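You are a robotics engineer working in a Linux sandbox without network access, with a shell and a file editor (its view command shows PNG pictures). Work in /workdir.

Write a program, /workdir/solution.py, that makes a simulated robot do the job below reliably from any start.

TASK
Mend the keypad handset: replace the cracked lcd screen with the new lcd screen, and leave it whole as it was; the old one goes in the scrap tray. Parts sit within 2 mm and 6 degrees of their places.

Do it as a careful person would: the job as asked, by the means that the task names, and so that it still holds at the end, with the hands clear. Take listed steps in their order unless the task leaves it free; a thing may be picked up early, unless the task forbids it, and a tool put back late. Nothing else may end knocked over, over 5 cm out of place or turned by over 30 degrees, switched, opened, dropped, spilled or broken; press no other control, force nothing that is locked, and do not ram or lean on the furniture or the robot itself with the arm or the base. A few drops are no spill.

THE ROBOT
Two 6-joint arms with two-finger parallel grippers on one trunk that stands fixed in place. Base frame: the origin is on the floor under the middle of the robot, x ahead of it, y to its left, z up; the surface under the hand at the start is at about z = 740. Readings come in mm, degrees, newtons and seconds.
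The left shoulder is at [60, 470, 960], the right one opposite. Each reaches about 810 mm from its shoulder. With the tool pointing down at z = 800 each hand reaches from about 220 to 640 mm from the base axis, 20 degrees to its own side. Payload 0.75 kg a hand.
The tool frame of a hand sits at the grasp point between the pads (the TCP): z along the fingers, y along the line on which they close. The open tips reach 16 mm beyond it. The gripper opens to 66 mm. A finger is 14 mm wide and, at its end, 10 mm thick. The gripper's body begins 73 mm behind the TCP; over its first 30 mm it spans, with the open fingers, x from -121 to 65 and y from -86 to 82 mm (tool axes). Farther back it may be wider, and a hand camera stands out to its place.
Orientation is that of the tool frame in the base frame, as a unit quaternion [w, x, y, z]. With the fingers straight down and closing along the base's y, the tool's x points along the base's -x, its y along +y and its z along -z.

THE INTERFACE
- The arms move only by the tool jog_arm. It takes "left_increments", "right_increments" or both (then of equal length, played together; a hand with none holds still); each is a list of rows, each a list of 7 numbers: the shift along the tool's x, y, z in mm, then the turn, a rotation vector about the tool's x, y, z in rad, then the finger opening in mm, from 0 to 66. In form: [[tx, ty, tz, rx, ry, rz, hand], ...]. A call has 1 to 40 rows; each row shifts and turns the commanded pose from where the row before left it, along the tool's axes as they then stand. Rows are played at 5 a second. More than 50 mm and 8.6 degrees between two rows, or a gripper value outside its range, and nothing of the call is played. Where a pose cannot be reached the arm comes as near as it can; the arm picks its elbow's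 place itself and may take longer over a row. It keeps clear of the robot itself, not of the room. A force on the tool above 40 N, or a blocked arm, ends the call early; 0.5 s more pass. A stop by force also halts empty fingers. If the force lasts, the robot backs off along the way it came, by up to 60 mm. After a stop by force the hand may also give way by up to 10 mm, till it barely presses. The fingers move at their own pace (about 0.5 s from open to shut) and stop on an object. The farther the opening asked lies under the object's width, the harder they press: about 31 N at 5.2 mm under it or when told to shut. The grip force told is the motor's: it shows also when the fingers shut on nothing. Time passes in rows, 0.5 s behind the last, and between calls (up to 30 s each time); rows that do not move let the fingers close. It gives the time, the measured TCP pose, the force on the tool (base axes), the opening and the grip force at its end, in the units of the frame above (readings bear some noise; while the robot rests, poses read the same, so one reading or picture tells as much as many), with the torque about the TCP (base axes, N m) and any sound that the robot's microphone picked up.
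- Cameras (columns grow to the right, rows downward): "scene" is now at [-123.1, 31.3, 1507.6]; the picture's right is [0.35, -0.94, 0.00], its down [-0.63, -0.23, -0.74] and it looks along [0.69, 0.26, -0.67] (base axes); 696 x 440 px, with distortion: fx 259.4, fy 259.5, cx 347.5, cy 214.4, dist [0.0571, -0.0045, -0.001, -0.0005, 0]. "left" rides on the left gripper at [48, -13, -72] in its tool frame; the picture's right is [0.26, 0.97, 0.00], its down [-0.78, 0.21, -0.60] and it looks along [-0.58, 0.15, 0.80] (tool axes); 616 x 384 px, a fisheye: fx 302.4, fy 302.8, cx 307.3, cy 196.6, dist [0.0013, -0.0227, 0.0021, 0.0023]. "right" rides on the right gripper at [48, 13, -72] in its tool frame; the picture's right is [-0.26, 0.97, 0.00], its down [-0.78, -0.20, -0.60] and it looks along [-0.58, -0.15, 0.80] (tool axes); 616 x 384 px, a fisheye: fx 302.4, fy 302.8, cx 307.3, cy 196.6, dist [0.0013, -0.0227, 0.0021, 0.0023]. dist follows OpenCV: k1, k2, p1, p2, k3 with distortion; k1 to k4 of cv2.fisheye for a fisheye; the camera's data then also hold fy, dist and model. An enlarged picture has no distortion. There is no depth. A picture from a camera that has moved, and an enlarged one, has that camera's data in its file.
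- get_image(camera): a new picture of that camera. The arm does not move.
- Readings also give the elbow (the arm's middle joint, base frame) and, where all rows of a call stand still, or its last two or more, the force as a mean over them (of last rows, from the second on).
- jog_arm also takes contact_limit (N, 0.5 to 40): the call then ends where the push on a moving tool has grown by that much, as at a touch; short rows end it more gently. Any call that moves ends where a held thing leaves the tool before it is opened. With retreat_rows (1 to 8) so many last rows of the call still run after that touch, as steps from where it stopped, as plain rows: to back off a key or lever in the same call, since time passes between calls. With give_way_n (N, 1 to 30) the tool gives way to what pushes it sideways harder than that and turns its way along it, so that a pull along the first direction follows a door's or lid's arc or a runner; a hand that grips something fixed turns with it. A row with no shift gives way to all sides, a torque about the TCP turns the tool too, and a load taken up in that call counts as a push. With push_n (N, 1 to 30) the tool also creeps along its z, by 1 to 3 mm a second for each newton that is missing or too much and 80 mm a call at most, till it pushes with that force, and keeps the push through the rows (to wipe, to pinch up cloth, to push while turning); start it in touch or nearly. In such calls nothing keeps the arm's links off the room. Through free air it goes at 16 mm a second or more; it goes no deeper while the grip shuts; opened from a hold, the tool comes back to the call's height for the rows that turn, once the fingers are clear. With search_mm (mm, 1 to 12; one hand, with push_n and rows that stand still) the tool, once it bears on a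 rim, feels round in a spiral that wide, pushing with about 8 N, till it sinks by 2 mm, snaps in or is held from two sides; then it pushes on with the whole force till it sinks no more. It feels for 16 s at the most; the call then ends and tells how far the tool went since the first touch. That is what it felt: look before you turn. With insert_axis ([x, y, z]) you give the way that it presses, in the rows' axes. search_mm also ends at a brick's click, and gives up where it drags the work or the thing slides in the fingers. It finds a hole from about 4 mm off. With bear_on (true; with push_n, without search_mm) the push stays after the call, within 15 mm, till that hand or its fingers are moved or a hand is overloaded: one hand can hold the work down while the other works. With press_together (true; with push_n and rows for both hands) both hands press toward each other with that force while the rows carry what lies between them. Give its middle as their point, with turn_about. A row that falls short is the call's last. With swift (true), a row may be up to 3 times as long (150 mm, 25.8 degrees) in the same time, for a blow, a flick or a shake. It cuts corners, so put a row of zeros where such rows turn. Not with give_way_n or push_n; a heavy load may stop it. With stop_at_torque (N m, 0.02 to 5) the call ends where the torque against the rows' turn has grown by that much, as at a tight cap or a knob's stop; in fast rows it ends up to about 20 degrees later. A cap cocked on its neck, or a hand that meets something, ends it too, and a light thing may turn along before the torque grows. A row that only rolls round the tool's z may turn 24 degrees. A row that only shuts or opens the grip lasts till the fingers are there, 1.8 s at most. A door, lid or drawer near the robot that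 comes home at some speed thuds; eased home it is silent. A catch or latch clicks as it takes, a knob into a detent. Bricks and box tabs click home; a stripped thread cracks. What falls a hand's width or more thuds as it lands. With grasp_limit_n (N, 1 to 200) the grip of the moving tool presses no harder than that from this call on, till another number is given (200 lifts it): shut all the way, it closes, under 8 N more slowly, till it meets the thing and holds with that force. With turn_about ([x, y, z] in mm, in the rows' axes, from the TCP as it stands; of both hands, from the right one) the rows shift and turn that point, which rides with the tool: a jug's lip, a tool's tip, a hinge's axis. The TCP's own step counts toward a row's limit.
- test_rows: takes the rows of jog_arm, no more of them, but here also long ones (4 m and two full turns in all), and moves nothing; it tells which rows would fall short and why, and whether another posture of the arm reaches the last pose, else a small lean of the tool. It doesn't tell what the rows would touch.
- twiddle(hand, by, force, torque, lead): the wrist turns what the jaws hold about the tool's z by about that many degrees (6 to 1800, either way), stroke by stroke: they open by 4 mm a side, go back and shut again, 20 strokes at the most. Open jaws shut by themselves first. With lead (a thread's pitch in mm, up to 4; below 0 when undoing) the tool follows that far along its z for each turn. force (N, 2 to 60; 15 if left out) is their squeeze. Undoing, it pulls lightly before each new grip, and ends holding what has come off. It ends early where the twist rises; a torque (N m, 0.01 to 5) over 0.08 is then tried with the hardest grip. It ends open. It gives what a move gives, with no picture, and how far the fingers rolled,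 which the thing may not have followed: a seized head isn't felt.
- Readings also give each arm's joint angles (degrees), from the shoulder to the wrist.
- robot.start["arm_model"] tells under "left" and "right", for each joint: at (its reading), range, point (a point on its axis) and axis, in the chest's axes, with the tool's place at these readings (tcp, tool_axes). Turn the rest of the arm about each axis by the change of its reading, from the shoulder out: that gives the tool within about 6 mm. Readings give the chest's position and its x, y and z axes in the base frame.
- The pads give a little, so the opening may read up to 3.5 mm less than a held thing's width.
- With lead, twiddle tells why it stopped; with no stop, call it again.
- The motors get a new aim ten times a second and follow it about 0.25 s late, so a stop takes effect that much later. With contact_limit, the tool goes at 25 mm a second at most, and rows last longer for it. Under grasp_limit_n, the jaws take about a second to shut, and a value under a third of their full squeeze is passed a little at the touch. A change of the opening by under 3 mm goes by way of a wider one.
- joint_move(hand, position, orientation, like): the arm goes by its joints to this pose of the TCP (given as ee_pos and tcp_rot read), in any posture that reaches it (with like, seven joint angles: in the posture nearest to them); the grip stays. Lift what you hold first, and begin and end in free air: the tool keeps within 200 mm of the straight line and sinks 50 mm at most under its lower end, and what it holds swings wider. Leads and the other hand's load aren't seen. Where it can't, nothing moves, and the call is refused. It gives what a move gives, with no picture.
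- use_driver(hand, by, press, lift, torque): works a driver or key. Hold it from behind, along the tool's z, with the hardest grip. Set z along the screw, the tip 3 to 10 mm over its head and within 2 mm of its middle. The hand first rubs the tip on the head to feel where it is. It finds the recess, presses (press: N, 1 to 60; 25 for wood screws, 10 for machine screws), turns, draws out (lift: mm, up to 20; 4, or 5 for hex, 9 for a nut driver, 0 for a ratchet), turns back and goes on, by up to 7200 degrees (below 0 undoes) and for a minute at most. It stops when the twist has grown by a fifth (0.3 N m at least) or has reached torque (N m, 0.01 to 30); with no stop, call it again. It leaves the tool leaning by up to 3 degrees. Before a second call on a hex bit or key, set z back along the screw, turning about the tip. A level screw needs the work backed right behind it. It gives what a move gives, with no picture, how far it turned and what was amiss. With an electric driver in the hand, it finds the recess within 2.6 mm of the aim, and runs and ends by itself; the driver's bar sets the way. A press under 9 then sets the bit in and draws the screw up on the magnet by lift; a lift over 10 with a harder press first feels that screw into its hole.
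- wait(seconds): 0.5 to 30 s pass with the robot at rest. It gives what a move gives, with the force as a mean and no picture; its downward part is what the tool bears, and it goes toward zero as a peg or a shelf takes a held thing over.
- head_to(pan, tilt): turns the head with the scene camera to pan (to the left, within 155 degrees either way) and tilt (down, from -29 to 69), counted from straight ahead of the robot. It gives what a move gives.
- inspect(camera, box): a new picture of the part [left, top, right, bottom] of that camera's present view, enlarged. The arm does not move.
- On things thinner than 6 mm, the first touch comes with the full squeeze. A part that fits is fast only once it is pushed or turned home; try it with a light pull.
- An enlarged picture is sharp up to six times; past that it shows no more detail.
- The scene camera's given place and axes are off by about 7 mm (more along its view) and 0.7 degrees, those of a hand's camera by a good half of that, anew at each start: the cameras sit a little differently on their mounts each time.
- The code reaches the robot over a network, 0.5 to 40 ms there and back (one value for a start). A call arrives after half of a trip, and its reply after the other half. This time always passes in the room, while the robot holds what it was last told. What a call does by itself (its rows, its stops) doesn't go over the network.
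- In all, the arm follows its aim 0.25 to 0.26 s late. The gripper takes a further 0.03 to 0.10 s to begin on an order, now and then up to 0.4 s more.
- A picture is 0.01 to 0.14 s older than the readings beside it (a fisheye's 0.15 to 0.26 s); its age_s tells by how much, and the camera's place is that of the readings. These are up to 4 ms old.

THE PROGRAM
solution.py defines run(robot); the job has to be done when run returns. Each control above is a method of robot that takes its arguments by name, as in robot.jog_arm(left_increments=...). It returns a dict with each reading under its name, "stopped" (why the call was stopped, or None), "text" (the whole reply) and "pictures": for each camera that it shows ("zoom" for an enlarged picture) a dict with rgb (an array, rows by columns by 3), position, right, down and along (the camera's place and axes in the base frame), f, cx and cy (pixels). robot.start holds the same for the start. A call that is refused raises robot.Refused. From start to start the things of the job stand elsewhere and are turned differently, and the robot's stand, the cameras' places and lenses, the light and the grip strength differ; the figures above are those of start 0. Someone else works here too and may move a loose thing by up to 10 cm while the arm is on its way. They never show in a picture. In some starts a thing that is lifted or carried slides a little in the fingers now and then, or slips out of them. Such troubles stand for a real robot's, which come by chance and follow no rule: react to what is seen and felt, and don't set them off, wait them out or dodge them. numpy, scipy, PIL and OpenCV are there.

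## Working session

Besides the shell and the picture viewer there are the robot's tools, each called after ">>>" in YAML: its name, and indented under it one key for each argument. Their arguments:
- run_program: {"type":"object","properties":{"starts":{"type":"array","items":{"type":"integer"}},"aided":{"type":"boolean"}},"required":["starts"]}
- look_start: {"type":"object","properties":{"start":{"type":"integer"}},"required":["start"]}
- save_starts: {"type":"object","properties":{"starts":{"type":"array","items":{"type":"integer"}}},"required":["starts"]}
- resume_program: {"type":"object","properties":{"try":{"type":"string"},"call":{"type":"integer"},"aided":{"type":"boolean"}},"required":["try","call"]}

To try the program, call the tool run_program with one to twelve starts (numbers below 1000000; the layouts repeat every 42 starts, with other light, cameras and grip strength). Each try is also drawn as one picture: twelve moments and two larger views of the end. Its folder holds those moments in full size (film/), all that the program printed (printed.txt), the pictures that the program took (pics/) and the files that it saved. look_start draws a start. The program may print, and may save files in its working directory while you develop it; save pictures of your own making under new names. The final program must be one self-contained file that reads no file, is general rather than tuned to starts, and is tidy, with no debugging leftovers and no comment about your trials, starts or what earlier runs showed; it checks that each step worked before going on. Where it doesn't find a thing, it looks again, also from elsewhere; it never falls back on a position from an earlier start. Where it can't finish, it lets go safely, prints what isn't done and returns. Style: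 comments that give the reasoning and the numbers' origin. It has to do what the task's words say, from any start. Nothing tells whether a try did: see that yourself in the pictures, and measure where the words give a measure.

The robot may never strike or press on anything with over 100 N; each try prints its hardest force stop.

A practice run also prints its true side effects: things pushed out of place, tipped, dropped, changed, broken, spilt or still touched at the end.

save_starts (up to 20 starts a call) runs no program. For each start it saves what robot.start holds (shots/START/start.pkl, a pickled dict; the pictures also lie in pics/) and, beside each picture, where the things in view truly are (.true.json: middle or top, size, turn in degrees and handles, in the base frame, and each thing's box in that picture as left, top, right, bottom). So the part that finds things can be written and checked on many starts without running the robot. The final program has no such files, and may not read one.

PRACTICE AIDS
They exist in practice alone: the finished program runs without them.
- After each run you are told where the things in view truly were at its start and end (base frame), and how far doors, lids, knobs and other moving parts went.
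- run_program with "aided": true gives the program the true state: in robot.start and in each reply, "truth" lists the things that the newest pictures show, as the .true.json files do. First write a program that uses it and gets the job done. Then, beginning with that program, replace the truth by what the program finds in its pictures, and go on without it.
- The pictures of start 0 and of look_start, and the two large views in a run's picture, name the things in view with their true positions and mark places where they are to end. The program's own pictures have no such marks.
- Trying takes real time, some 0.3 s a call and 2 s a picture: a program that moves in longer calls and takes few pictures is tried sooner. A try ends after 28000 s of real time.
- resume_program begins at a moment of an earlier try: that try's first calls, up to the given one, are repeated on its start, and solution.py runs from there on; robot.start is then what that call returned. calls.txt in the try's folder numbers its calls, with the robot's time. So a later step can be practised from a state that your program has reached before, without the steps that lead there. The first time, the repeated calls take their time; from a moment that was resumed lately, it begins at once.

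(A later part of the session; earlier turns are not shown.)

```bash
cd /workdir; ls; ls dev; wc -l dev/core.py dev/things.py dev/job.py dev/hook.py; cat dev/mk.sh; cat dev/core.py
```

```text
dev
pics
runs
shots
solution.py
start0
an1.py
an2.py
an3.py
an4.py
an5.py
an6.py
an7.py
an8.py
an9.py
ba1.py
ba2.py
ba3.py
ba4.py
ba5.py
ba6.py
ba7.py
ba8.py
base.py
bl.py
bz.py
calls.py
core.py
depths.py
devtools.py
drops.py
e1.py
e2.py
e3.py
e4.py
e5.py
e6.py
e7.py
e8.py
fr.py
hook.py
job.py
kin.py
mk.sh
mont.py
n.sh
off.py
old
reach.py
reach2.py
s.sh
see.py
slides.py
t1.py
t2.py
t3.py
t4.py
t5.py
t6.py
things.py
tr.py
trk.py
vis.py
x1.py
x2.py
x3.py
x4.py
xs.sh
zoom.py
  610 dev/core.py
  219 dev/things.py
  687 dev/job.py
   50 dev/hook.py
 1566 total
#!/bin/bash
cd /workdir; cat dev/core.py dev/things.py dev/job.py "$@" > solution.py; python3 -c "import solution"
import re
from itertools import product

import cv2
import numpy as np
from scipy.ndimage import gaussian_filter1d
from scipy.spatial.transform import Rotation

inv = np.linalg.inv
norm = np.linalg.norm


class Trouble(Exception):
    """A step could not be done or did not pass its check."""


def note(*words, **things):
    pass


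# ---------------------------------------------------------------- poses

def pose(x=0.0, y=0.0, z=0.0, roll=0.0, pitch=0.0, yaw=0.0):
    """A 4 x 4 pose from mm and degrees."""
    T = np.eye(4)
    T[:3, :3] = Rotation.from_euler("xyz", [roll, pitch, yaw], degrees=True).as_matrix()
    T[:3, 3] = x, y, z
    return T


def from_vector(v):
    """A pose from a shift (mm) and a rotation vector (degrees)."""
    T = np.eye(4)
    T[:3, :3] = Rotation.from_rotvec(v[3:], degrees=True).as_matrix()
    T[:3, 3] = v[:3]
    return T


def to_vector(T):
    return np.r_[T[:3, 3], Rotation.from_matrix(T[:3, :3]).as_rotvec(degrees=True)]


def gap(A, B):
    """Shift and turn that take pose A to pose B, along the axes that both are given in."""
    turn = Rotation.from_matrix(B[:3, :3] @ A[:3, :3].T).as_rotvec(degrees=True)
    return np.r_[B[:3, 3] - A[:3, 3], turn]


def moved(T, v):
    """Pose T shifted and turned about its own origin by v, along the outer axes."""
    M = from_vector(np.r_[v, np.zeros(6 - len(v))])
    M[:3, :3] = M[:3, :3] @ T[:3, :3]
    M[:3, 3] += T[:3, 3]
    return M


def raised(T, dz):
    return moved(T, [0.0, 0.0, dz])


def apply(T, points):
    return np.asarray(points, float) @ T[:3, :3].T + T[:3, 3]


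def yaw_of(T):
    return np.degrees(np.arctan2(T[1, 0], T[0, 0]))


def levelled(T):
    return pose(*T[:3, 3], yaw=yaw_of(T))


def tilt_of(T):
    return np.degrees(np.arccos(min(abs(T[2, 2]), 1.0)))


def camera_pose(picture):
    T = np.eye(4)
    axes = np.stack([picture["right"], picture["down"], picture["along"]], axis=1)
    T[:3, :3] = Rotation.from_matrix(axes).as_matrix()
    T[:3, 3] = picture["position"]
    return T


# ---------------------------------------------------------------- edges in pictures

BRIGHT = np.array([1, 1, 1]) / 3.0
RED = np.array([1.0, -0.5, -0.5])
BLUE = np.array([-1.0, 0.0, 1.0])
YELLOW = np.array([0.3, 0.7, -1.0])
ORANGE = np.array([1.0, 0.0, -1.0])
GREEN = np.array([-0.5, 1.0, -0.5])
ANY = np.zeros(3)


def line(a, b, colour, piece=5.0):
    """Edge pieces (start, end, colour) from a to b; the colour is stronger on their left."""
    a, b = np.array(a, float), np.array(b, float)
    count = max(1, int(round(norm(b - a) / piece)))
    ends = a + np.linspace(0, 1, count + 1)[:, None] * (b - a)
    return np.c_[ends[:-1], ends[1:], np.tile(colour, (count, 1))]


def rectangle(x0, x1, y0, y1, z, colour, corner=1.0, piece=5.0, sides="rfln"):
    """The right, far, left and near side of a level rectangle with the colour inside."""
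    c = corner
    ends = {"r": ((x0 + c, y0, z), (x1 - c, y0, z)), "f": ((x1, y0 + c, z), (x1, y1 - c, z)),
            "l": ((x1 - c, y1, z), (x0 + c, y1, z)), "n": ((x0, y1 - c, z), (x0, y0 + c, z))}
    return np.vstack([line(*ends[s], colour, piece) for s in sides] + [np.zeros((0, 9))])


def facing(eye, x0, x1, y0, y1):
    """The sides of an upright box whose outer walls show from eye, and the others."""
    shows = {"r": eye[1] < y0, "f": eye[0] > x1, "l": eye[1] > y1, "n": eye[0] < x0}
    return [s for s in shows if shows[s]], [s for s in shows if not shows[s]]


def pixels(picture, points):
    """Where points given in the camera's axes show in the picture."""
    x, y, z = np.moveaxis(points, -1, 0)
    if picture.get("model") == "fisheye":
        radius = np.maximum(np.hypot(x, y), 1e-9)
        angle = np.arctan2(radius, z)
        scale = angle * np.polyval([*picture["dist"][::-1], 1.0], angle ** 2) / radius
    else:
        scale = 1.0 / np.maximum(z, 1.0)
        if picture.get("model") == "radial":
            k1, k2 = picture["dist"][:2]
            scale = scale * np.polyval([k2, k1, 1.0], np.minimum((x * x + y * y) * scale ** 2, 4.0))
    return np.stack([picture["f"] * x * scale + picture["cx"],
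                     picture.get("fy", picture["f"]) * y * scale + picture["cy"]], axis=-1)


def prepare(picture, solids=()):
    """The picture with its colours as numbers and a map of where the view is clear.

    solids: (corners, windows) of things in the way, in the camera's axes; a window is a list of
    outlines, and shows what lies inside all of them."""
    def hull(points):
        spots = np.clip(pixels(picture, points), -20000, 20000).astype(np.int32)
        return cv2.fillConvexPoly(np.zeros(clear.shape, np.uint8), cv2.convexHull(spots), 1)

    clear = np.pad(np.ones(np.subtract(picture["rgb"].shape[:2], 8), np.float32), 4)
    for corners, windows in solids:
        hidden = hull(corners)
        for outlines in windows:
            hidden &= 1 - np.min([hull(points) for points in outlines], axis=0)
        clear[hidden > 0] = 0
    return {**picture, "colours": picture["rgb"].astype(np.float32), "clear": clear}


def sample(image, spots):
    spots = np.clip(spots, -9, 9999).astype(np.float32)
    return cv2.remap(image, spots[..., 0], spots[..., 1], cv2.INTER_LINEAR, borderMode=cv2.BORDER_REPLICATE)


def piece_pixels(picture, T, edges):
    """Both ends of each piece in the picture, and its normal toward the coloured side."""
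    a, b = pixels(picture, apply(T, edges[:, :3])), pixels(picture, apply(T, edges[:, 3:6]))
    along = (b - a) / np.maximum(norm(b - a, axis=1), 1e-6)[:, None]
    return a, b, np.c_[along[:, 1], -along[:, 0]]


def measure_edges(picture, T, edges, reach):
    """For each piece the best edge within reach pixels across it, and whether there is one.

    The edge is chosen on the logarithm of the colours, which ignores shade and colour cast, and
    placed on the plain colours, where blur spreads it evenly to both sides."""
    a, b, normal = piece_pixels(picture, T, edges)
    across = np.arange(-np.ceil(reach) - 5, np.ceil(reach) + 5.1, 0.5)
    spots = a[:, None] + np.linspace(0.05, 0.95, 9)[None, :, None] * (b - a)[:, None]
    grid = (spots[:, :, None] + across[:, None] * normal[:, None, None]).reshape(-1, len(across), 2)
    profile = sample(picture["colours"], grid).reshape(len(edges), 9, -1, 3).mean(axis=1)
    step = 5 * gaussian_filter1d(np.log(profile + 12), 2.0, axis=1, order=1)
    score = (step * edges[:, None, 6:9]).sum(axis=2)
    unsigned = ~edges[:, 6:9].any(axis=1)
    score[unsigned] = np.abs(step[unsigned]).mean(axis=2)
    peak = np.zeros(score.shape, bool)
    peak[:, 1:-1] = (score[:, 1:-1] >= score[:, :-2]) & (score[:, 1:-1] >= score[:, 2:])
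    merit = score * peak * (np.abs(across) <= reach) * np.exp(-0.5 * (across / reach) ** 2)
    clear = sample(picture["clear"], grid).reshape(len(edges), 9, -1).mean(axis=1) > 0.7
    merit *= clear
    rows, best = np.arange(len(edges)), merit.argmax(axis=1)
    found = merit[rows, best] > 0.035
    slope = gaussian_filter1d(profile, 1.6, axis=1, order=1)
    slope = (slope * slope[rows, best][:, None]).sum(axis=2)
    near = np.clip(best[:, None] + np.arange(-3, 4), 1, len(across) - 2)
    best = near[rows, slope[rows[:, None], near].argmax(axis=1)]
    lo, mid, hi = (slope[rows, best + k] for k in (-1, 0, 1))
    offset = across[best] + np.clip(0.25 * (lo - hi) / np.minimum(lo - 2 * mid + hi, -1e-9), -0.5, 0.5)
    return (a + b) / 2 + offset[:, None] * normal, found, clear[:, len(across) // 2]


def misses(picture, T, edges, spots):
    a, _, normal = piece_pixels(picture, T, edges)
    return ((spots - a) * normal).sum(axis=1)


def count_edges(picture, T, edges):
    """How many pieces have an edge of the picture within a pixel."""
    if len(edges) == 0:
        return 0
    spots, found, _ = measure_edges(picture, T, edges, 3.0)
    return int((found & (np.abs(misses(picture, T, edges, spots)) < 1.0)).sum())


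class Fit:
    """A thing's pose in the camera's axes, and how well its edges bear that out."""

    def __init__(self, T, hits, shown, spread):
        self.T, self.hits, self.shown, self.spread = T, hits, shown, spread
        self.share = hits / max(shown, 1)
        self.signs = 0

    def merit(self):
        return self.hits + self.signs


def fit_edges(views, guess, slack, reach):
    """Moves the guessed pose till the model's edges lie on those of the pictures.

    views: (picture, edges as a function of the pose) for pictures from one camera place.
    slack: how far the guess may be off, along and about the thing's own axes (mm, degrees).
    reach: the first search width in mm; it narrows to three pixels."""
    slack = np.maximum(np.array(slack, float), 1e-3)
    widest = max(3.0, reach * views[0][0]["f"] / norm(guess[:3, 3]))
    v = np.zeros(6)
    for width in [*np.geomspace(widest, 3.0, 2 + int(2.5 * np.log(widest / 3))), 3.0]:
        T = guess @ from_vector(v)
        seen = []
        for picture, model in views:
            edges = model(T)
            if len(edges) < 4:
                return Fit(guess, 0, 0, slack)
            spots, found, inside = measure_edges(picture, T, edges, width)
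            seen.append((picture, edges[found], spots[found], (inside | found).sum()))

        def errors(u):
            return np.concatenate([misses(p, guess @ from_vector(u), e, s) for p, e, s, _ in seen])

        r = errors(v)
        J = np.stack([(errors(v + 0.01 * d) - r) / 0.01 for d in np.eye(6)], axis=1)
        scale, step = width / 6, np.zeros(6)
        for loosen in (4, 2, 1, 1, 1, 1):
            weight = 1 / ((loosen * scale) ** 2 + (r + J @ step) ** 2)
            weight *= weight * (loosen * scale) ** 2
            H = J.T @ (weight[:, None] * J) + np.diag(slack ** -2)
            step = np.linalg.solve(H, -J.T @ (weight * r) - v / slack ** 2)
        v = v + step
    hits = int((np.abs(errors(v)) < 1.0).sum())
    return Fit(guess @ from_vector(v), hits, sum(s[3] for s in seen), np.sqrt(np.diag(inv(H))))


def rectify(picture, T, xs, ys, z):
    """The picture redrawn on the level z of frame T (camera's axes); NaN where it shows nothing."""
    points = apply(T, np.stack(np.meshgrid(xs, ys, [z], indexing="ij"), axis=-1)[:, :, 0])
    spots = pixels(picture, points)
    blur = 0.4 * (xs[1] - xs[0]) * picture["f"] / norm(points.mean(axis=(0, 1)))
    clear = np.where(picture["clear"] > 0, np.float32(1), np.float32(0))
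    weight = sample(cv2.GaussianBlur(clear, (0, 0), max(blur, 0.3)), spots)[..., None]
    rgb = sample(cv2.GaussianBlur(picture["colours"] * clear[..., None], (0, 0), max(blur, 0.3)), spots)
    return rgb / np.maximum(weight, 1e-3), weight[..., 0] > 0.5


def edge_field(rgb, clear, colour):
    """Vectors up to 1 long across the edges of that colour; for any colour, at twice the angle."""
    gx, gy = np.gradient(np.log(rgb + 12), axis=(0, 1))
    inner = cv2.erode(clear.astype(np.uint8), np.ones((3, 3), np.uint8))[..., None]
    gx, gy = (cv2.GaussianBlur(g * inner, (5, 5), 0.9) for g in (gx, gy))
    if any(colour):
        gx, gy = gx @ np.float32(colour), gy @ np.float32(colour)
        return np.array([gx, gy]) / np.sqrt(gx ** 2 + gy ** 2 + 0.04 ** 2)
    return np.array([gx ** 2 - gy ** 2, 2 * gx * gy]).mean(axis=3) / ((gx ** 2 + gy ** 2).mean(axis=2) + 0.04 ** 2)


def search(picture, guess, edges, radius, turn, step, count):
    """The likeliest poses within radius mm and turn degrees of the guess, in its own plane."""
    middles = (edges[:, :2] + edges[:, 3:5]) / 2
    normals = np.arctan2(edges[:, 4] - edges[:, 1], edges[:, 3] - edges[:, 0]) + np.pi / 2
    size = norm(middles, axis=1).max()
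    n, m = int(radius / step) + 1, int(size / step) + 2
    axis = step * np.arange(-n - m, n + m + 1)
    kinds, kind = np.unique(edges[:, [2, 6, 7, 8]], axis=0, return_inverse=True)
    levels = {z: rectify(picture, guess, axis, axis, z) for z in set(kinds[:, 0])}
    fields = [edge_field(*levels[z], colour) for z, *colour in kinds]
    power = np.where(edges[:, 6:9].any(axis=1), 1, 2)
    best, yaws = np.full((2 * n + 1, 2 * n + 1), -np.inf), np.zeros((2 * n + 1, 2 * n + 1))
    for yaw in np.linspace(-turn, turn, 1 + 2 * int(np.ceil(np.radians(turn) * size / (1.5 * step)))):
        score = np.zeros(best.shape, np.float32)
        cells = np.rint(middles @ pose(yaw=yaw)[:2, :2].T / step).astype(int) + m
        angles = np.float32(power * (normals + np.radians(yaw)))
        for (i, j), nx, ny, k in zip(cells, np.cos(angles), np.sin(angles), kind.ravel()):
            gx, gy = fields[k][:, i:i + 2 * n + 1, j:j + 2 * n + 1]
            score += nx * gx + ny * gy
        yaws[score > best] = yaw
        best = np.maximum(best, score)
    poses = []
    for _ in range(count):
        i, j = np.unravel_index(best.argmax(), best.shape)
        poses.append(guess @ pose((i - n) * step, (j - n) * step, yaw=yaws[i, j]))
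        best[max(i - 2, 0):i + 3, max(j - 2, 0):j + 3] = -np.inf
    return poses


# ---------------------------------------------------------------- the arms

TIP = pose(3.7, 0, 15.0)
FINGER_SKEW = 4.25


def finger_outlines(opening):
    """For each finger: its side, three corners of its tip and the ways of its outline from there."""
    skew = pose(pitch=FINGER_SKEW)
    for side in (-1, 1):
        y = side * (opening / 2 - 0.18)
        yield side, *apply(skew, [(4.9, y, 0), (-4.9, y, 0), (4.9, y + side * 2.46, 0),
                                  (-0.28, side * 0.098, -1), (0.28, side * 0.44, -1)])


def finger_edges(opening):
    """The fingers' outline as their own camera sees it, in the frame of the tips."""
    pieces = []
    for side, near, far, outer, back, out in finger_outlines(opening):
        pieces += [line(0.85 * near + 0.15 * far, 0.15 * near + 0.85 * far, -side * BRIGHT, 2.3),
                   line(far + 2 * back, far + 40 * back, -side * BRIGHT, 4),
                   line(outer + 2 * out, outer + 28 * out, side * BRIGHT, 3.6)]
    return np.vstack(pieces)


def finger_solids(opening, T):
    return [(apply(T, [near, far, outer, far + 60 * back, outer + 45 * out]), [])
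            for _, near, far, outer, back, out in finger_outlines(opening)]


def hand_points(opening):
    """Points on the fingers and on the gripper's body, in the frame of the tips."""
    fingers = [(x * (7 + 0.2 * up), y * (opening / 2 + out * (10 + 0.2 * up)), -up)
               for up, x, y, out in product((0, 5, 10, 20, 30, 45), (-1, 0, 1), (-1, 1), (0, 0.33, 0.67, 1))]
    return np.array(fingers + list(product(np.linspace(-125, 61, 8), np.linspace(-60, 60, 5), [-88])))


def hand_pose(lean, x=0.0, y=0.0, z=0.0):
    """The tips over a part's frame: closing across it, the fingers leaning ahead along its x."""
    return pose(x, y, z, pitch=180 - lean)


def hand_numbers(T):
    """The tips' pose as place, lean about x and y, and heading."""
    lean = Rotation.align_vectors([T[:3, 2]], [[0, 0, -1.0]])[0]
    heading = yaw_of(-lean.inv().as_matrix() @ T[:3, :3])
    return np.r_[T[:3, 3], lean.as_rotvec(degrees=True)[:2], heading]


def from_hand_numbers(v):
    return moved(pose(*v[:3], pitch=180, yaw=v[5]), [0, 0, 0, v[3], v[4]])


class Chain:
    """Kinematics of one arm, from the joint angles (degrees) to the fingertips."""
    JOINTS = [0, 1, 3, 4, 5, 6]

    def __init__(self, model, chest):
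        self.at = np.array(model["at"])[self.JOINTS]
        self.range = np.array(model["range"])[self.JOINTS]
        self.points = np.array(model["point"])[self.JOINTS] + chest
        self.axes = np.array(model["axis"])[self.JOINTS]
        self.axes /= norm(self.axes, axis=1)[:, None]
        tool = np.eye(4)
        tool[:3, :3] = Rotation.from_matrix(np.transpose(model["tool_axes"])).as_matrix()
        tool[:3, 3] = np.add(model["tcp"], chest)
        self.home = tool @ TIP
        self.shoulder = self.points[1]
        self.wrist = apply(inv(self.home), self.points[4])

    def forward(self, q):
        """The tips' pose, and its change for a degree of each joint."""
        turns = Rotation.from_rotvec(self.axes * (q - self.at)[:, None], degrees=True).as_matrix()
        T, axes, points = np.eye(4), [], []
        for axis, point, turn in zip(self.axes, self.points, turns):
            axes.append(T[:3, :3] @ axis)
            points.append(apply(T, point))
            link = np.eye(4)
            link[:3, :3], link[:3, 3] = turn, point - turn @ point
            T = T @ link
        T = T @ self.home
        return T, np.vstack([np.radians(np.cross(axes, T[:3, 3] - np.array(points)).T), np.transpose(axes)])

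    def inverse(self, T, q):
        for _ in range(60):
            at, J = self.forward(q)
            step = np.linalg.solve(J.T @ J + 1e-4 * np.eye(6), J.T @ gap(at, T))
            q = q + step * min(1.0, 10 / max(np.abs(step).max(), 1e-9))
            q[2] = max(q[2], 15.0)
            if np.abs(step).max() < 1e-4:
                break
        return q


class Arm:
    FRICTION = np.array([0.33, 0.75, 0.45, 0.25, 0.2, 0.3])

    def __init__(self, robot, side, sounds):
        self.robot, self.side, self.sounds = robot, side, sounds
        start = robot.start
        self.chain = Chain(start["arm_model"][side], np.array(start["chest position"]))
        self.lens = start["pictures"][side]
        self.twist, self.shift = np.eye(4), np.zeros(3)
        self.read(start)
        self.command = self.reading
        self.grip = float(np.clip(self.opening, 0, 66))
        self.camera = inv(self.reading) @ camera_pose(self.lens)
        self.calibrated = False
        self.load = None
        self.sag = np.array([0, -1.0, -0.6, -0.2, 0, 0])
        self.way = np.zeros(6)
        self.landings = 0

    def read(self, reply):
        w, x, y, z = reply[self.side + "_tcp_rot"]
        tool = np.eye(4)
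        tool[:3, :3] = Rotation.from_quat([x, y, z, w]).as_matrix()
        tool[:3, 3] = reply[self.side + "_ee_pos"]
        told = np.array(reply[self.side + "_joint angles"])[Chain.JOINTS]
        at, J = self.chain.forward(told)
        weight = np.array([1, 1, 1, 0.6, 0.6, 0.6])
        A = np.vstack([J * weight[:, None], np.eye(6)])
        self.q = told + np.linalg.lstsq(A, np.r_[gap(at, tool @ TIP) * weight, np.zeros(6)], rcond=None)[0]
        self.reading = self.chain.forward(self.q)[0]
        self.opening = reply[self.side + "_opening"]
        self.force = np.array(reply[self.side + "_force"])
        self.heard = re.findall("snap|pop", str(reply.get("heard", "")))
        self.sounds += self.heard

    @property
    def tips(self):
        return moved(self.reading @ self.twist, self.shift)

    @property
    def eye(self):
        return self.tips @ self.camera

    def joints_for(self, tips, near=None):
        return self.chain.inverse(moved(tips, -self.shift) @ inv(self.twist), self.q if near is None else near)

    def reaches(self, T):
        """Whether the tips get to T, and 30 mm above it, with the elbow bent and the joints off their stops."""
        chain = self.chain
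        wrist = apply(raised(T, 30) @ inv(self.twist), chain.wrist) - self.shift
        if norm(wrist - chain.shoulder) > min(550 + 1.4 * tilt_of(T), 590) or abs(hand_numbers(T)[5]) > 115:
            return False
        q = self.joints_for(T, chain.at)
        return np.all((chain.range[:, 0] + 2.5 < q) & (q < chain.range[:, 1] - 2.5))

    def outward(self, T):
        """A level frame at T whose x points away from the shoulder."""
        way = T[:2, 3] - self.chain.shoulder[:2]
        return pose(*T[:3, 3], yaw=np.degrees(np.arctan2(way[1], way[0])))

    def least_lean(self, T):
        """The least lean of the fingers with which the tips get to frame T."""
        return next((lean for lean in np.arange(FINGER_SKEW, 60) if self.reaches(T @ hand_pose(lean))), 60)

    def aim(self, q, way=0.0):
        """The command under which the joints rest at q, or slide to it in the given ways."""
        return self.chain.forward(q + self.sag + way * self.FRICTION)[0]

    def send(self, aims, grip=None, **options):
        """Sends the command through the given poses, one row or more for each."""
        if grip is not None:
            self.grip = float(grip)
        rows, tool = [], self.command @ inv(TIP)
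        for aim in aims:
            way = gap(tool, aim @ inv(TIP))
            for left in range(int(max(norm(way[:3]) / 45, norm(way[3:]) / 8)) + 1, 0, -1):
                v = to_vector(inv(tool) @ aim @ inv(TIP)) / left
                shift, turn = np.round(v[:3], 1), np.round(np.radians(v[3:]), 3)
                tool = tool @ from_vector(np.r_[shift, np.degrees(turn)])
                rows.append([*shift.tolist(), *turn.tolist(), self.grip])
        self.command = tool @ TIP
        for k in range(0, len(rows), 40):
            reply = self.robot.jog_arm(**{self.side + "_increments": rows[k:k + 40]}, **options)
            self.read(reply)
            if reply["stopped"] or "out of reach" in reply["text"]:
                self.command = self.reading
                raise Trouble(f"the {self.side} arm was stopped: {reply['stopped'] or 'out of reach'}")

    def run_joints(self, poses, gain, rest, **options):
        """Drives the tips through the poses, each joint pushed through its friction the way it has to go."""
        path, way, aims = [self.q], np.zeros(6), []
        for T in poses:
            path.append(self.joints_for(T, path[-1]))
            way = np.clip(way + (path[-1] - path[-2]) / 0.1, -1, 1)
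            aims += [self.aim(q, way) for q in path[-1 if aims else 0:]]
        self.way = way * (0.3 if rest else 1.0)
        self.send(aims + aims[-1:] + [self.aim(path[-1], self.way)] * (2 * rest), **options)
        self.sag += gain * np.abs(way) * np.clip(path[-1] - self.q, -1.0, 1.0)

    def move(self, target, step=25.0, free=True, rest=True, **options):
        """Moves the tips straight to target, step mm a row, slower over the last rows."""
        start = hand_numbers(self.tips)
        way = hand_numbers(target) - start
        count = int(max(norm(way[:3]) / step, norm(way[3:]) / 6)) + 1
        shares = np.r_[1:count, count - np.array([0.5, 0.15, 0, 0] if step > 10 else [0, 0])] / count
        self.run_joints([from_hand_numbers(start + way * share) for share in shares], 0.7 * free, rest, **options)
        self.landings = 0

    def land(self, target, free=True):
        """Comes down on target, always in the same way."""
        radial = self.outward(target)[:3, 0]
        J = self.chain.forward(self.q)[1]
        tilts = [np.r_[0, 0, 0, 1.6 * np.cross(radial, [0, 0, 1]) + roll * radial] for roll in (1.4, -1.4)]
        tilt = max(tilts, key=lambda v: (np.abs(np.linalg.solve(J, v))[[0, 3]] * [3, 1]).min())
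        poses = [raised(self.tips, max(target[2, 3] + 12 - self.tips[2, 3], 0))]
        poses += [moved(raised(target, height), share * tilt) for height, share in
                  [(14, 2), (14, 2), (10.5, 1.6), (7.5, 1.25), (5, 0.95), (3, 0.65), (1.5, 0.35), (0, 0)]]
        self.landings += free
        self.run_joints(poses, free * max(1 / max(self.landings, 1), 0.3), False)
        return gap(target, self.tips)

    def land_within(self, target, sideways, height, tries):
        for _ in range(tries):
            error = self.land(target)
            note("land", error)
            if norm(error[:2]) < sideways and abs(error[2]) < height:
                return True
        return False

    def pressing(self, q, depth, shift, way=1.0, wobble=0j):
        """The command that presses the tips depth mm down from joints q and shifts them by the wrist alone."""
        J = self.chain.forward(q)[1]
        step = np.array([0, 1.0, 0.9, 0, 0, 0]) * depth / -J[2, 1]
        step[3:5] = np.linalg.solve(J[:2, 3:5], shift) + [wobble.real, wobble.imag]
        return self.aim(q + step, np.array([0, way, 0, 0, 0, 0]))

    def stir(self, shift, depth):
        """Presses down while the tips spiral round a point that is shift away."""
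        spiral = np.r_[np.linspace(0.35, 0.6, 16) * np.exp(1j * np.pi / 4 * np.arange(16)), 0, 0]
        self.send([self.pressing(self.q, depth, shift, 0.75, wobble) for wobble in spiral])

    def nudge(self, shift, depth):
        """Presses down and pushes sideways, harder each time, till the tips have gone by shift or a latch snaps."""
        q, start, unit = self.q, self.tips, shift / max(norm(shift), 1e-6)
        for extra in (0.4, 1.2, 2.0, 2.8):
            self.send([self.pressing(q, depth, shift + extra * unit)] * 2)
            if "snap" in self.heard or gap(start, self.tips)[:2] @ unit > norm(shift):
                return

    def ease(self):
        """Takes the push off, so that nothing moves, snaps or pops unheard between two calls."""
        self.send([self.pressing(self.q, 0.2, np.zeros(2), 0.6)] * 2)

    def close(self):
        """Shuts the fingers, softly at first; shoulder and elbow are kept from creeping on after a landing."""
        q = self.chain.inverse(self.command, self.q) - self.way * self.FRICTION * [0, 1, 1, 0, 0, 0]
        self.send([self.chain.forward(q)[0]] * 3, 0, grasp_limit_n=7)
        self.set_grip(0, grasp_limit_n=200)

    def place(self, q):
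        """Goes by the joints, which also tells exactly what pose is commanded."""
        aim = self.aim(q)
        tool = aim @ inv(TIP)
        x, y, z, w = Rotation.from_matrix(tool[:3, :3]).as_quat().tolist()
        try:
            self.read(self.robot.joint_move(hand=self.side, position=tool[:3, 3].tolist(), orientation=[w, x, y, z],
                                            like=np.insert(q, 2, 0).tolist()))
            self.command = aim
        except self.robot.Refused:
            note("refused")
            pass

    def off(self, target):
        return norm(target[:3, 3] - self.tips[:3, 3])

    def holds(self, width):
        return -3.5 < self.opening - width < 1.0

    def set_grip(self, opening, **options):
        self.send([self.command] * 3, opening, **options)

    def photo(self, points, margin=8):
        """An enlarged picture of the hand's camera that holds the given points."""
        spots = pixels(self.lens, apply(inv(self.eye), points))
        size = np.array(self.lens["rgb"].shape[1::-1])
        lo = np.clip(spots.min(axis=0) - margin, [70, 0], size - [170, 100])
        hi = np.clip(spots.max(axis=0) + margin, lo + 100, size - [70, 0])
        return self.robot.inspect(camera=self.side, box=[int(v) for v in (*lo, *hi)])["pictures"]["zoom"]

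    def calibrate(self):
        """Finds the camera's true place from the fingers, seen at two openings."""
        views = []
        for opening in (66, 40):
            self.set_grip(opening)
            edges = finger_edges(self.opening)
            views.append((prepare(self.photo(apply(self.tips, edges[:, :3]), 20)), lambda T, e=edges: e))
        best = Fit(None, 0, 0, None)
        for start in sorted(product((-8, -4, 0, 4, 8), (-8, -4, 0, 4, 8), (-6, 0, 6)), key=norm):
            fit = fit_edges(views, inv(self.camera) @ pose(*start), [4, 4, 4, 0.3, 0.3, 0.3], 3.0)
            best = max(best, fit, key=Fit.merit)
            if best.share > 0.85:
                break
        note("calibrated", best.hits, best.shown)
        if best.share > 0.7:
            self.camera, self.calibrated = inv(best.T), True

    def level_by(self, T):
        """Takes T, a level thing in the camera's axes, to correct the hand's read tilt."""
        up = (self.reading @ self.camera @ T)[:3, 2]
        fix = Rotation.align_vectors([[0, 0, 1.0]], [up])[0].as_matrix()
        self.twist = np.eye(4)
        self.twist[:3, :3] = self.reading[:3, :3].T @ fix @ self.reading[:3, :3]
```

```bash
cd /workdir; cat dev/things.py
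```

```text
# ---------------------------------------------------------------- the things

TABLE = 740.0
FRONT_WINDOWS = [(-48.6, -8.3, 18.45, 4), (4.65, 45.05, 16.5, 4)]


def outline(eye, x, y, top, colour, corner, piece):
    """The top edges of an upright box that stand against the background, with no wall showing under them."""
    return rectangle(-x, x, -y, y, top, colour, corner, piece, facing(eye, -x, x, -y, y)[1])


def holder_edges(eye):
    return rectangle(-80.3, 80.3, -42, 42, -15.4, BLUE, 3, 8)


def body_edges(eye):
    return np.vstack([rectangle(-56, 56, -23.6, 23.6, -0.7, -BLUE, 9, 8, "lr"),
                      rectangle(-50, -6.15, -20, 20, 1.4, -GREEN, 3, 4, "f")])


def board_edges(eye):
    return rectangle(-85, 85, -64.9, 64.9, -5, BLUE, 12, 8)


def tray_edges(eye):
    shown, hidden = facing(eye, -67, 67, -82, 82)
    return np.vstack([rectangle(-40, 40, -55, 55, 18, YELLOW, 10, 8, hidden),
                      rectangle(-35.5, 35.5, -50.5, 50.5, -4, YELLOW, 10, 8, shown)])


def front_edges(eye):
    edges = [outline(eye, 57.9, 25.2, 5.8, RED, 12, 6)]
    for x0, x1, y, _ in FRONT_WINDOWS:
        sides = "rfln" if norm(eye) > 150 else facing(eye, x0, x1, -y, y)[0]
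        edges.append(rectangle(x0, x1, -y, y, 5.8, -RED, 1, 4, sides))
    return np.vstack(edges)


def front_signs(picture, T):
    windows = [rectangle(x0, x1, -y, y, 5.8, -RED, 1, 10) for x0, x1, y, _ in FRONT_WINDOWS]
    return count_edges(picture, T, np.vstack(windows))


def bezel_edges(eye):
    return np.vstack([outline(eye, 25.3, 20.3, 5.1, ANY, 2, 4), rectangle(-21.5, 21.5, -16.5, 16.5, 5.1, ANY, 2, 4)])


def bezel_signs(picture, T):
    shown = facing(inv(T)[:3, 3], -25.3, 25.3, -20.3, 20.3)[0]
    opposite = ["lnrf"["rfln".index(side)] for side in shown]
    walls = np.vstack([rectangle(-25.3, 25.3, -20.3, 20.3, z, ANY, 2, 4, shown) for z in (0.3, 5.1)]
                      + [rectangle(-24.5, 24.5, -19.5, 19.5, 0.3, ANY, 5, 4, opposite)])
    ring = rectangle(-23.4, 23.4, -18.4, 18.4, 5.1, ANY, 0, 0.5)[:330, :3]
    spots = pixels(picture, apply(T, ring * [[[0.957, 0.946, 1]], [[1.043, 1.054, 1]]]))
    colours = np.log(sample(picture["colours"], spots).reshape(2, -1, 3, 3).mean(axis=2) + 12)
    clear = sample(picture["clear"], spots)[:, 1::3] > 0.5
    along = (np.abs(np.diff(colours, axis=1)).mean(axis=2) > 0.15) & clear[:, 1:] & clear[:, :-1]
    across = (np.abs(colours[0] - colours[1]).mean(axis=1) > 0.2) & clear.all(axis=0)
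    return count_edges(picture, T, walls) - int(along.sum() + across.sum() / 2)


def lcd_edges(eye):
    return np.vstack([outline(eye, 23, 18, 4, BRIGHT, 4, 4),
                      rectangle(-18.1, 21.9, -16.5, 16.5, 4, -BRIGHT, 1, 4),
                      rectangle(-23, -19, -12, 12, 4, ORANGE, 0.7, 4, "rfl")])


class Thing:
    """Something known by its edges and by the blocks (x, y, half length, half width, top) it is made of."""

    def __init__(self, name, edges, half, blocks, step):
        self.name, self.edges, self.half, self.blocks, self.step = name, edges, half, blocks, step

    def model(self, T):
        return self.edges(inv(T)[:3, 3])

    def corners(self, T, margin=0.0):
        x, y = np.add(self.half, margin)
        return apply(T, [(x, y, 0), (x, -y, 0), (-x, y, 0), (-x, -y, 0)])

    def fit(self, picture, guess, slack, reach=2.0):
        return fit_edges([(picture, self.model)], guess, slack, reach)

    def find(self, picture, guess, radius, turn, height=5.0, tilt=2.0, count=3):
        """The best fit within radius mm and turn degrees of the guess (camera's axes)."""
        poses = search(picture, guess, self.model(guess), radius, turn, self.step, count)
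        slack = [2 * self.step, 2 * self.step, height, tilt, tilt, 3.0]
        return max((self.fit(picture, T, slack, 2.5 * self.step) for T in poses), key=Fit.merit)


class Site(Thing):
    """Something that stands on the table, its frame level mm above it; pose is where it was last seen."""

    def __init__(self, name, edges, half, level, blocks):
        super().__init__(name, edges, half, blocks, 3.0)
        self.level = level
        self.pose = None


class Phone(Site):
    """The phone's body in its holder; once learnt, the signs on the keys sharpen its pose."""

    def __init__(self):
        super().__init__("phone holder", self.all_edges, (80, 42), 30,
                         [(0, 0, 80.3, 42, -15.4), (0, 0, 68, 24, -0.5), (-28, 0, 22, 20, 7)])
        self.closed = True
        self.signs = None

    def all_edges(self, eye):
        return np.vstack([holder_edges(eye), front_edges(eye) if self.closed else body_edges(eye)])

    def fit(self, picture, guess, slack, reach=2.0):
        fit = super().fit(picture, guess, slack, reach)
        if self.signs is None or picture["f"] < 2 * norm(guess[:3, 3]):
            return fit
        views = [(picture, self.model), (picture, lambda T: self.signs)]
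        for start in (fit.T, guess, guess @ pose(z=1.5), guess @ pose(z=-1.5)):
            for T in search(picture, start, self.signs, 4.0, 1.0, 0.25, 2):
                fine = fit_edges(views, T, np.minimum(slack, [1, 1, 1, 0.3, 0.3, 0.5]), 0.5)
                signs = count_edges(picture, fine.T, self.signs)
                if signs > max(fit.signs, 0.45 * len(self.signs)):
                    fit.T, fit.spread, fit.signs = fine.T, fine.spread, signs
            if fit.signs > 0.7 * len(self.signs):
                break
        return fit

    def learn_signs(self, picture, T):
        xs, ys = np.arange(-48, -9, 0.1), np.arange(-17, 17, 0.1)
        grey = rectify(picture, T, xs, ys, 7.0)[0].mean(axis=2)
        on_key = (np.abs((xs + 32.1) % 8 - 4) < 2.7)[:, None] & (np.abs((ys + 6.2) % 12.4 - 6.2) < 4)
        white = on_key & (grey > np.percentile(grey[on_key], [30, 99]).mean())
        pieces = []
        for contour in cv2.findContours(white.astype(np.uint8), cv2.RETR_LIST, cv2.CHAIN_APPROX_NONE)[0]:
            points = np.c_[xs[contour[:, 0, 1]], ys[contour[:, 0, 0]], np.full(len(contour), 7.0)]
            pieces += [np.r_[a, b, BRIGHT] for a, b in zip(points[::16], points[8::16]) if norm(a - b) > 0.7]
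        if len(pieces) < 20:
            return
        edges = np.array(pieces)
        spots, found, _ = measure_edges(picture, T, edges, 3.0)
        a, b, _ = piece_pixels(picture, T, edges)
        rays = np.c_[(spots - [picture["cx"], picture["cy"]]) / picture["f"], np.ones(len(edges))] @ T[:3, :3]
        eye = inv(T)[:3, 3]
        shift = eye + rays * ((7.0 - eye[2]) / rays[:, 2:]) - (edges[:, :3] + edges[:, 3:6]) / 2
        edges[:, [0, 1, 3, 4]] += shift[:, [0, 1, 0, 1]]
        self.signs = edges[found]


class Part(Thing):
    """A part of the phone: it lies at place, on a site or loose, or sits at held in the frame of the tips."""

    def __init__(self, name, edges, half, heights, windows, seat, rest, depth, rim, signs=None, twins=(), ride=0.0):
        super().__init__(name, edges, half, [(0, 0, *half, heights[1])], 1.0)
        self.heights, self.windows, self.seat, self.rest = heights, windows, seat, rest
        self.depth, self.rim, self.signs, self.twins, self.ride = depth, rim, signs, twins, ride
        self.site = self.place = self.held = self.grasp = None
        self.lost = False
        self.misses = []

    @property
    def pose(self):
        return self.site.pose @ self.place if self.site else self.place

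    def fit(self, picture, guess, slack, reach=2.0):
        fits = [super().fit(picture, guess, slack, reach)]
        if fits[0].share > 0.5:
            for x in self.twins:
                fits.append(super().fit(picture, fits[0].T @ pose(x), slack, 0.4 * abs(x)))
        for fit in fits:
            fit.signs = self.signs(picture, fit.T) if self.signs else 0
        return max(fits, key=Fit.merit)

    def lies_at(self, T, site=None):
        self.site, self.place, self.lost = site, inv(site.pose) @ T if site else T, False

    def underside(self, T, inset=0.0):
        x, y = np.subtract(self.half, inset)
        return apply(T, list(product(np.linspace(-x, x, 9), np.linspace(-y, y, 5), self.heights[:1])))

    def tipped(self):
        """By how many degrees the part has turned in the fingers."""
        return norm(gap(self.grasp.hand, inv(self.held))[3:])

    def tip_height(self):
        """The height of the fingertips' lowest corner in the held part's frame."""
        return apply(inv(self.held) @ pose(pitch=FINGER_SKEW), [(-4.9, 0, 0), (4.9, 0, 0)])[:, 2].min()

    def cant(self):
        """The roll that the part keeps when it is put down, since levelling it would dip a fingertip."""
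        roll = to_vector(self.grasp.hand @ self.held)[3]
        room = 0.7 + np.degrees(max(self.tip_height() - 1.0, 0) / 28) if self.depth > 0 else 10
        roll -= np.clip(roll, -room, room)
        return pose(z=self.half[1] * np.sin(np.radians(abs(roll))), roll=roll)

    def well_held(self):
        return self.tip_height() < self.heights[1] - 0.8 and self.tipped() < 8

    def solid(self, T, margin):
        """What the part hides when it is at T, give or take margin mm."""
        def window(x0, x1, y, z):
            return apply(T, [(x, side * (y - margin), z) for x in (x0 + margin, x1 - margin) for side in (-1, 1)])

        corners = np.vstack([self.corners(T @ pose(z=z), margin) for z in self.heights])
        return corners, [[window(x0, x1, y, z) for z in (under, self.heights[1])] for x0, x1, y, under in self.windows]


class Grasp:
    """A way to take a part: hand is the tips' pose in the part's frame."""

    def __init__(self, arm, part, lean, turn, offset):
        self.arm, self.kind = arm, (arm, turn, offset)
        self.straight, self.direct = turn == 0, False
        self.width = 2 * part.half[turn % 180 == 0]
        corner = 4.9 * np.sin(np.radians(lean - FINGER_SKEW))
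        depth = part.depth if part.site else max(part.depth, part.heights[0] + 0.7)
        if part.site and not isinstance(part.site, Phone):
            depth += part.ride
        self.hand = pose(yaw=turn) @ hand_pose(lean, offset + 0.8 * corner, 0, depth + abs(corner))
```

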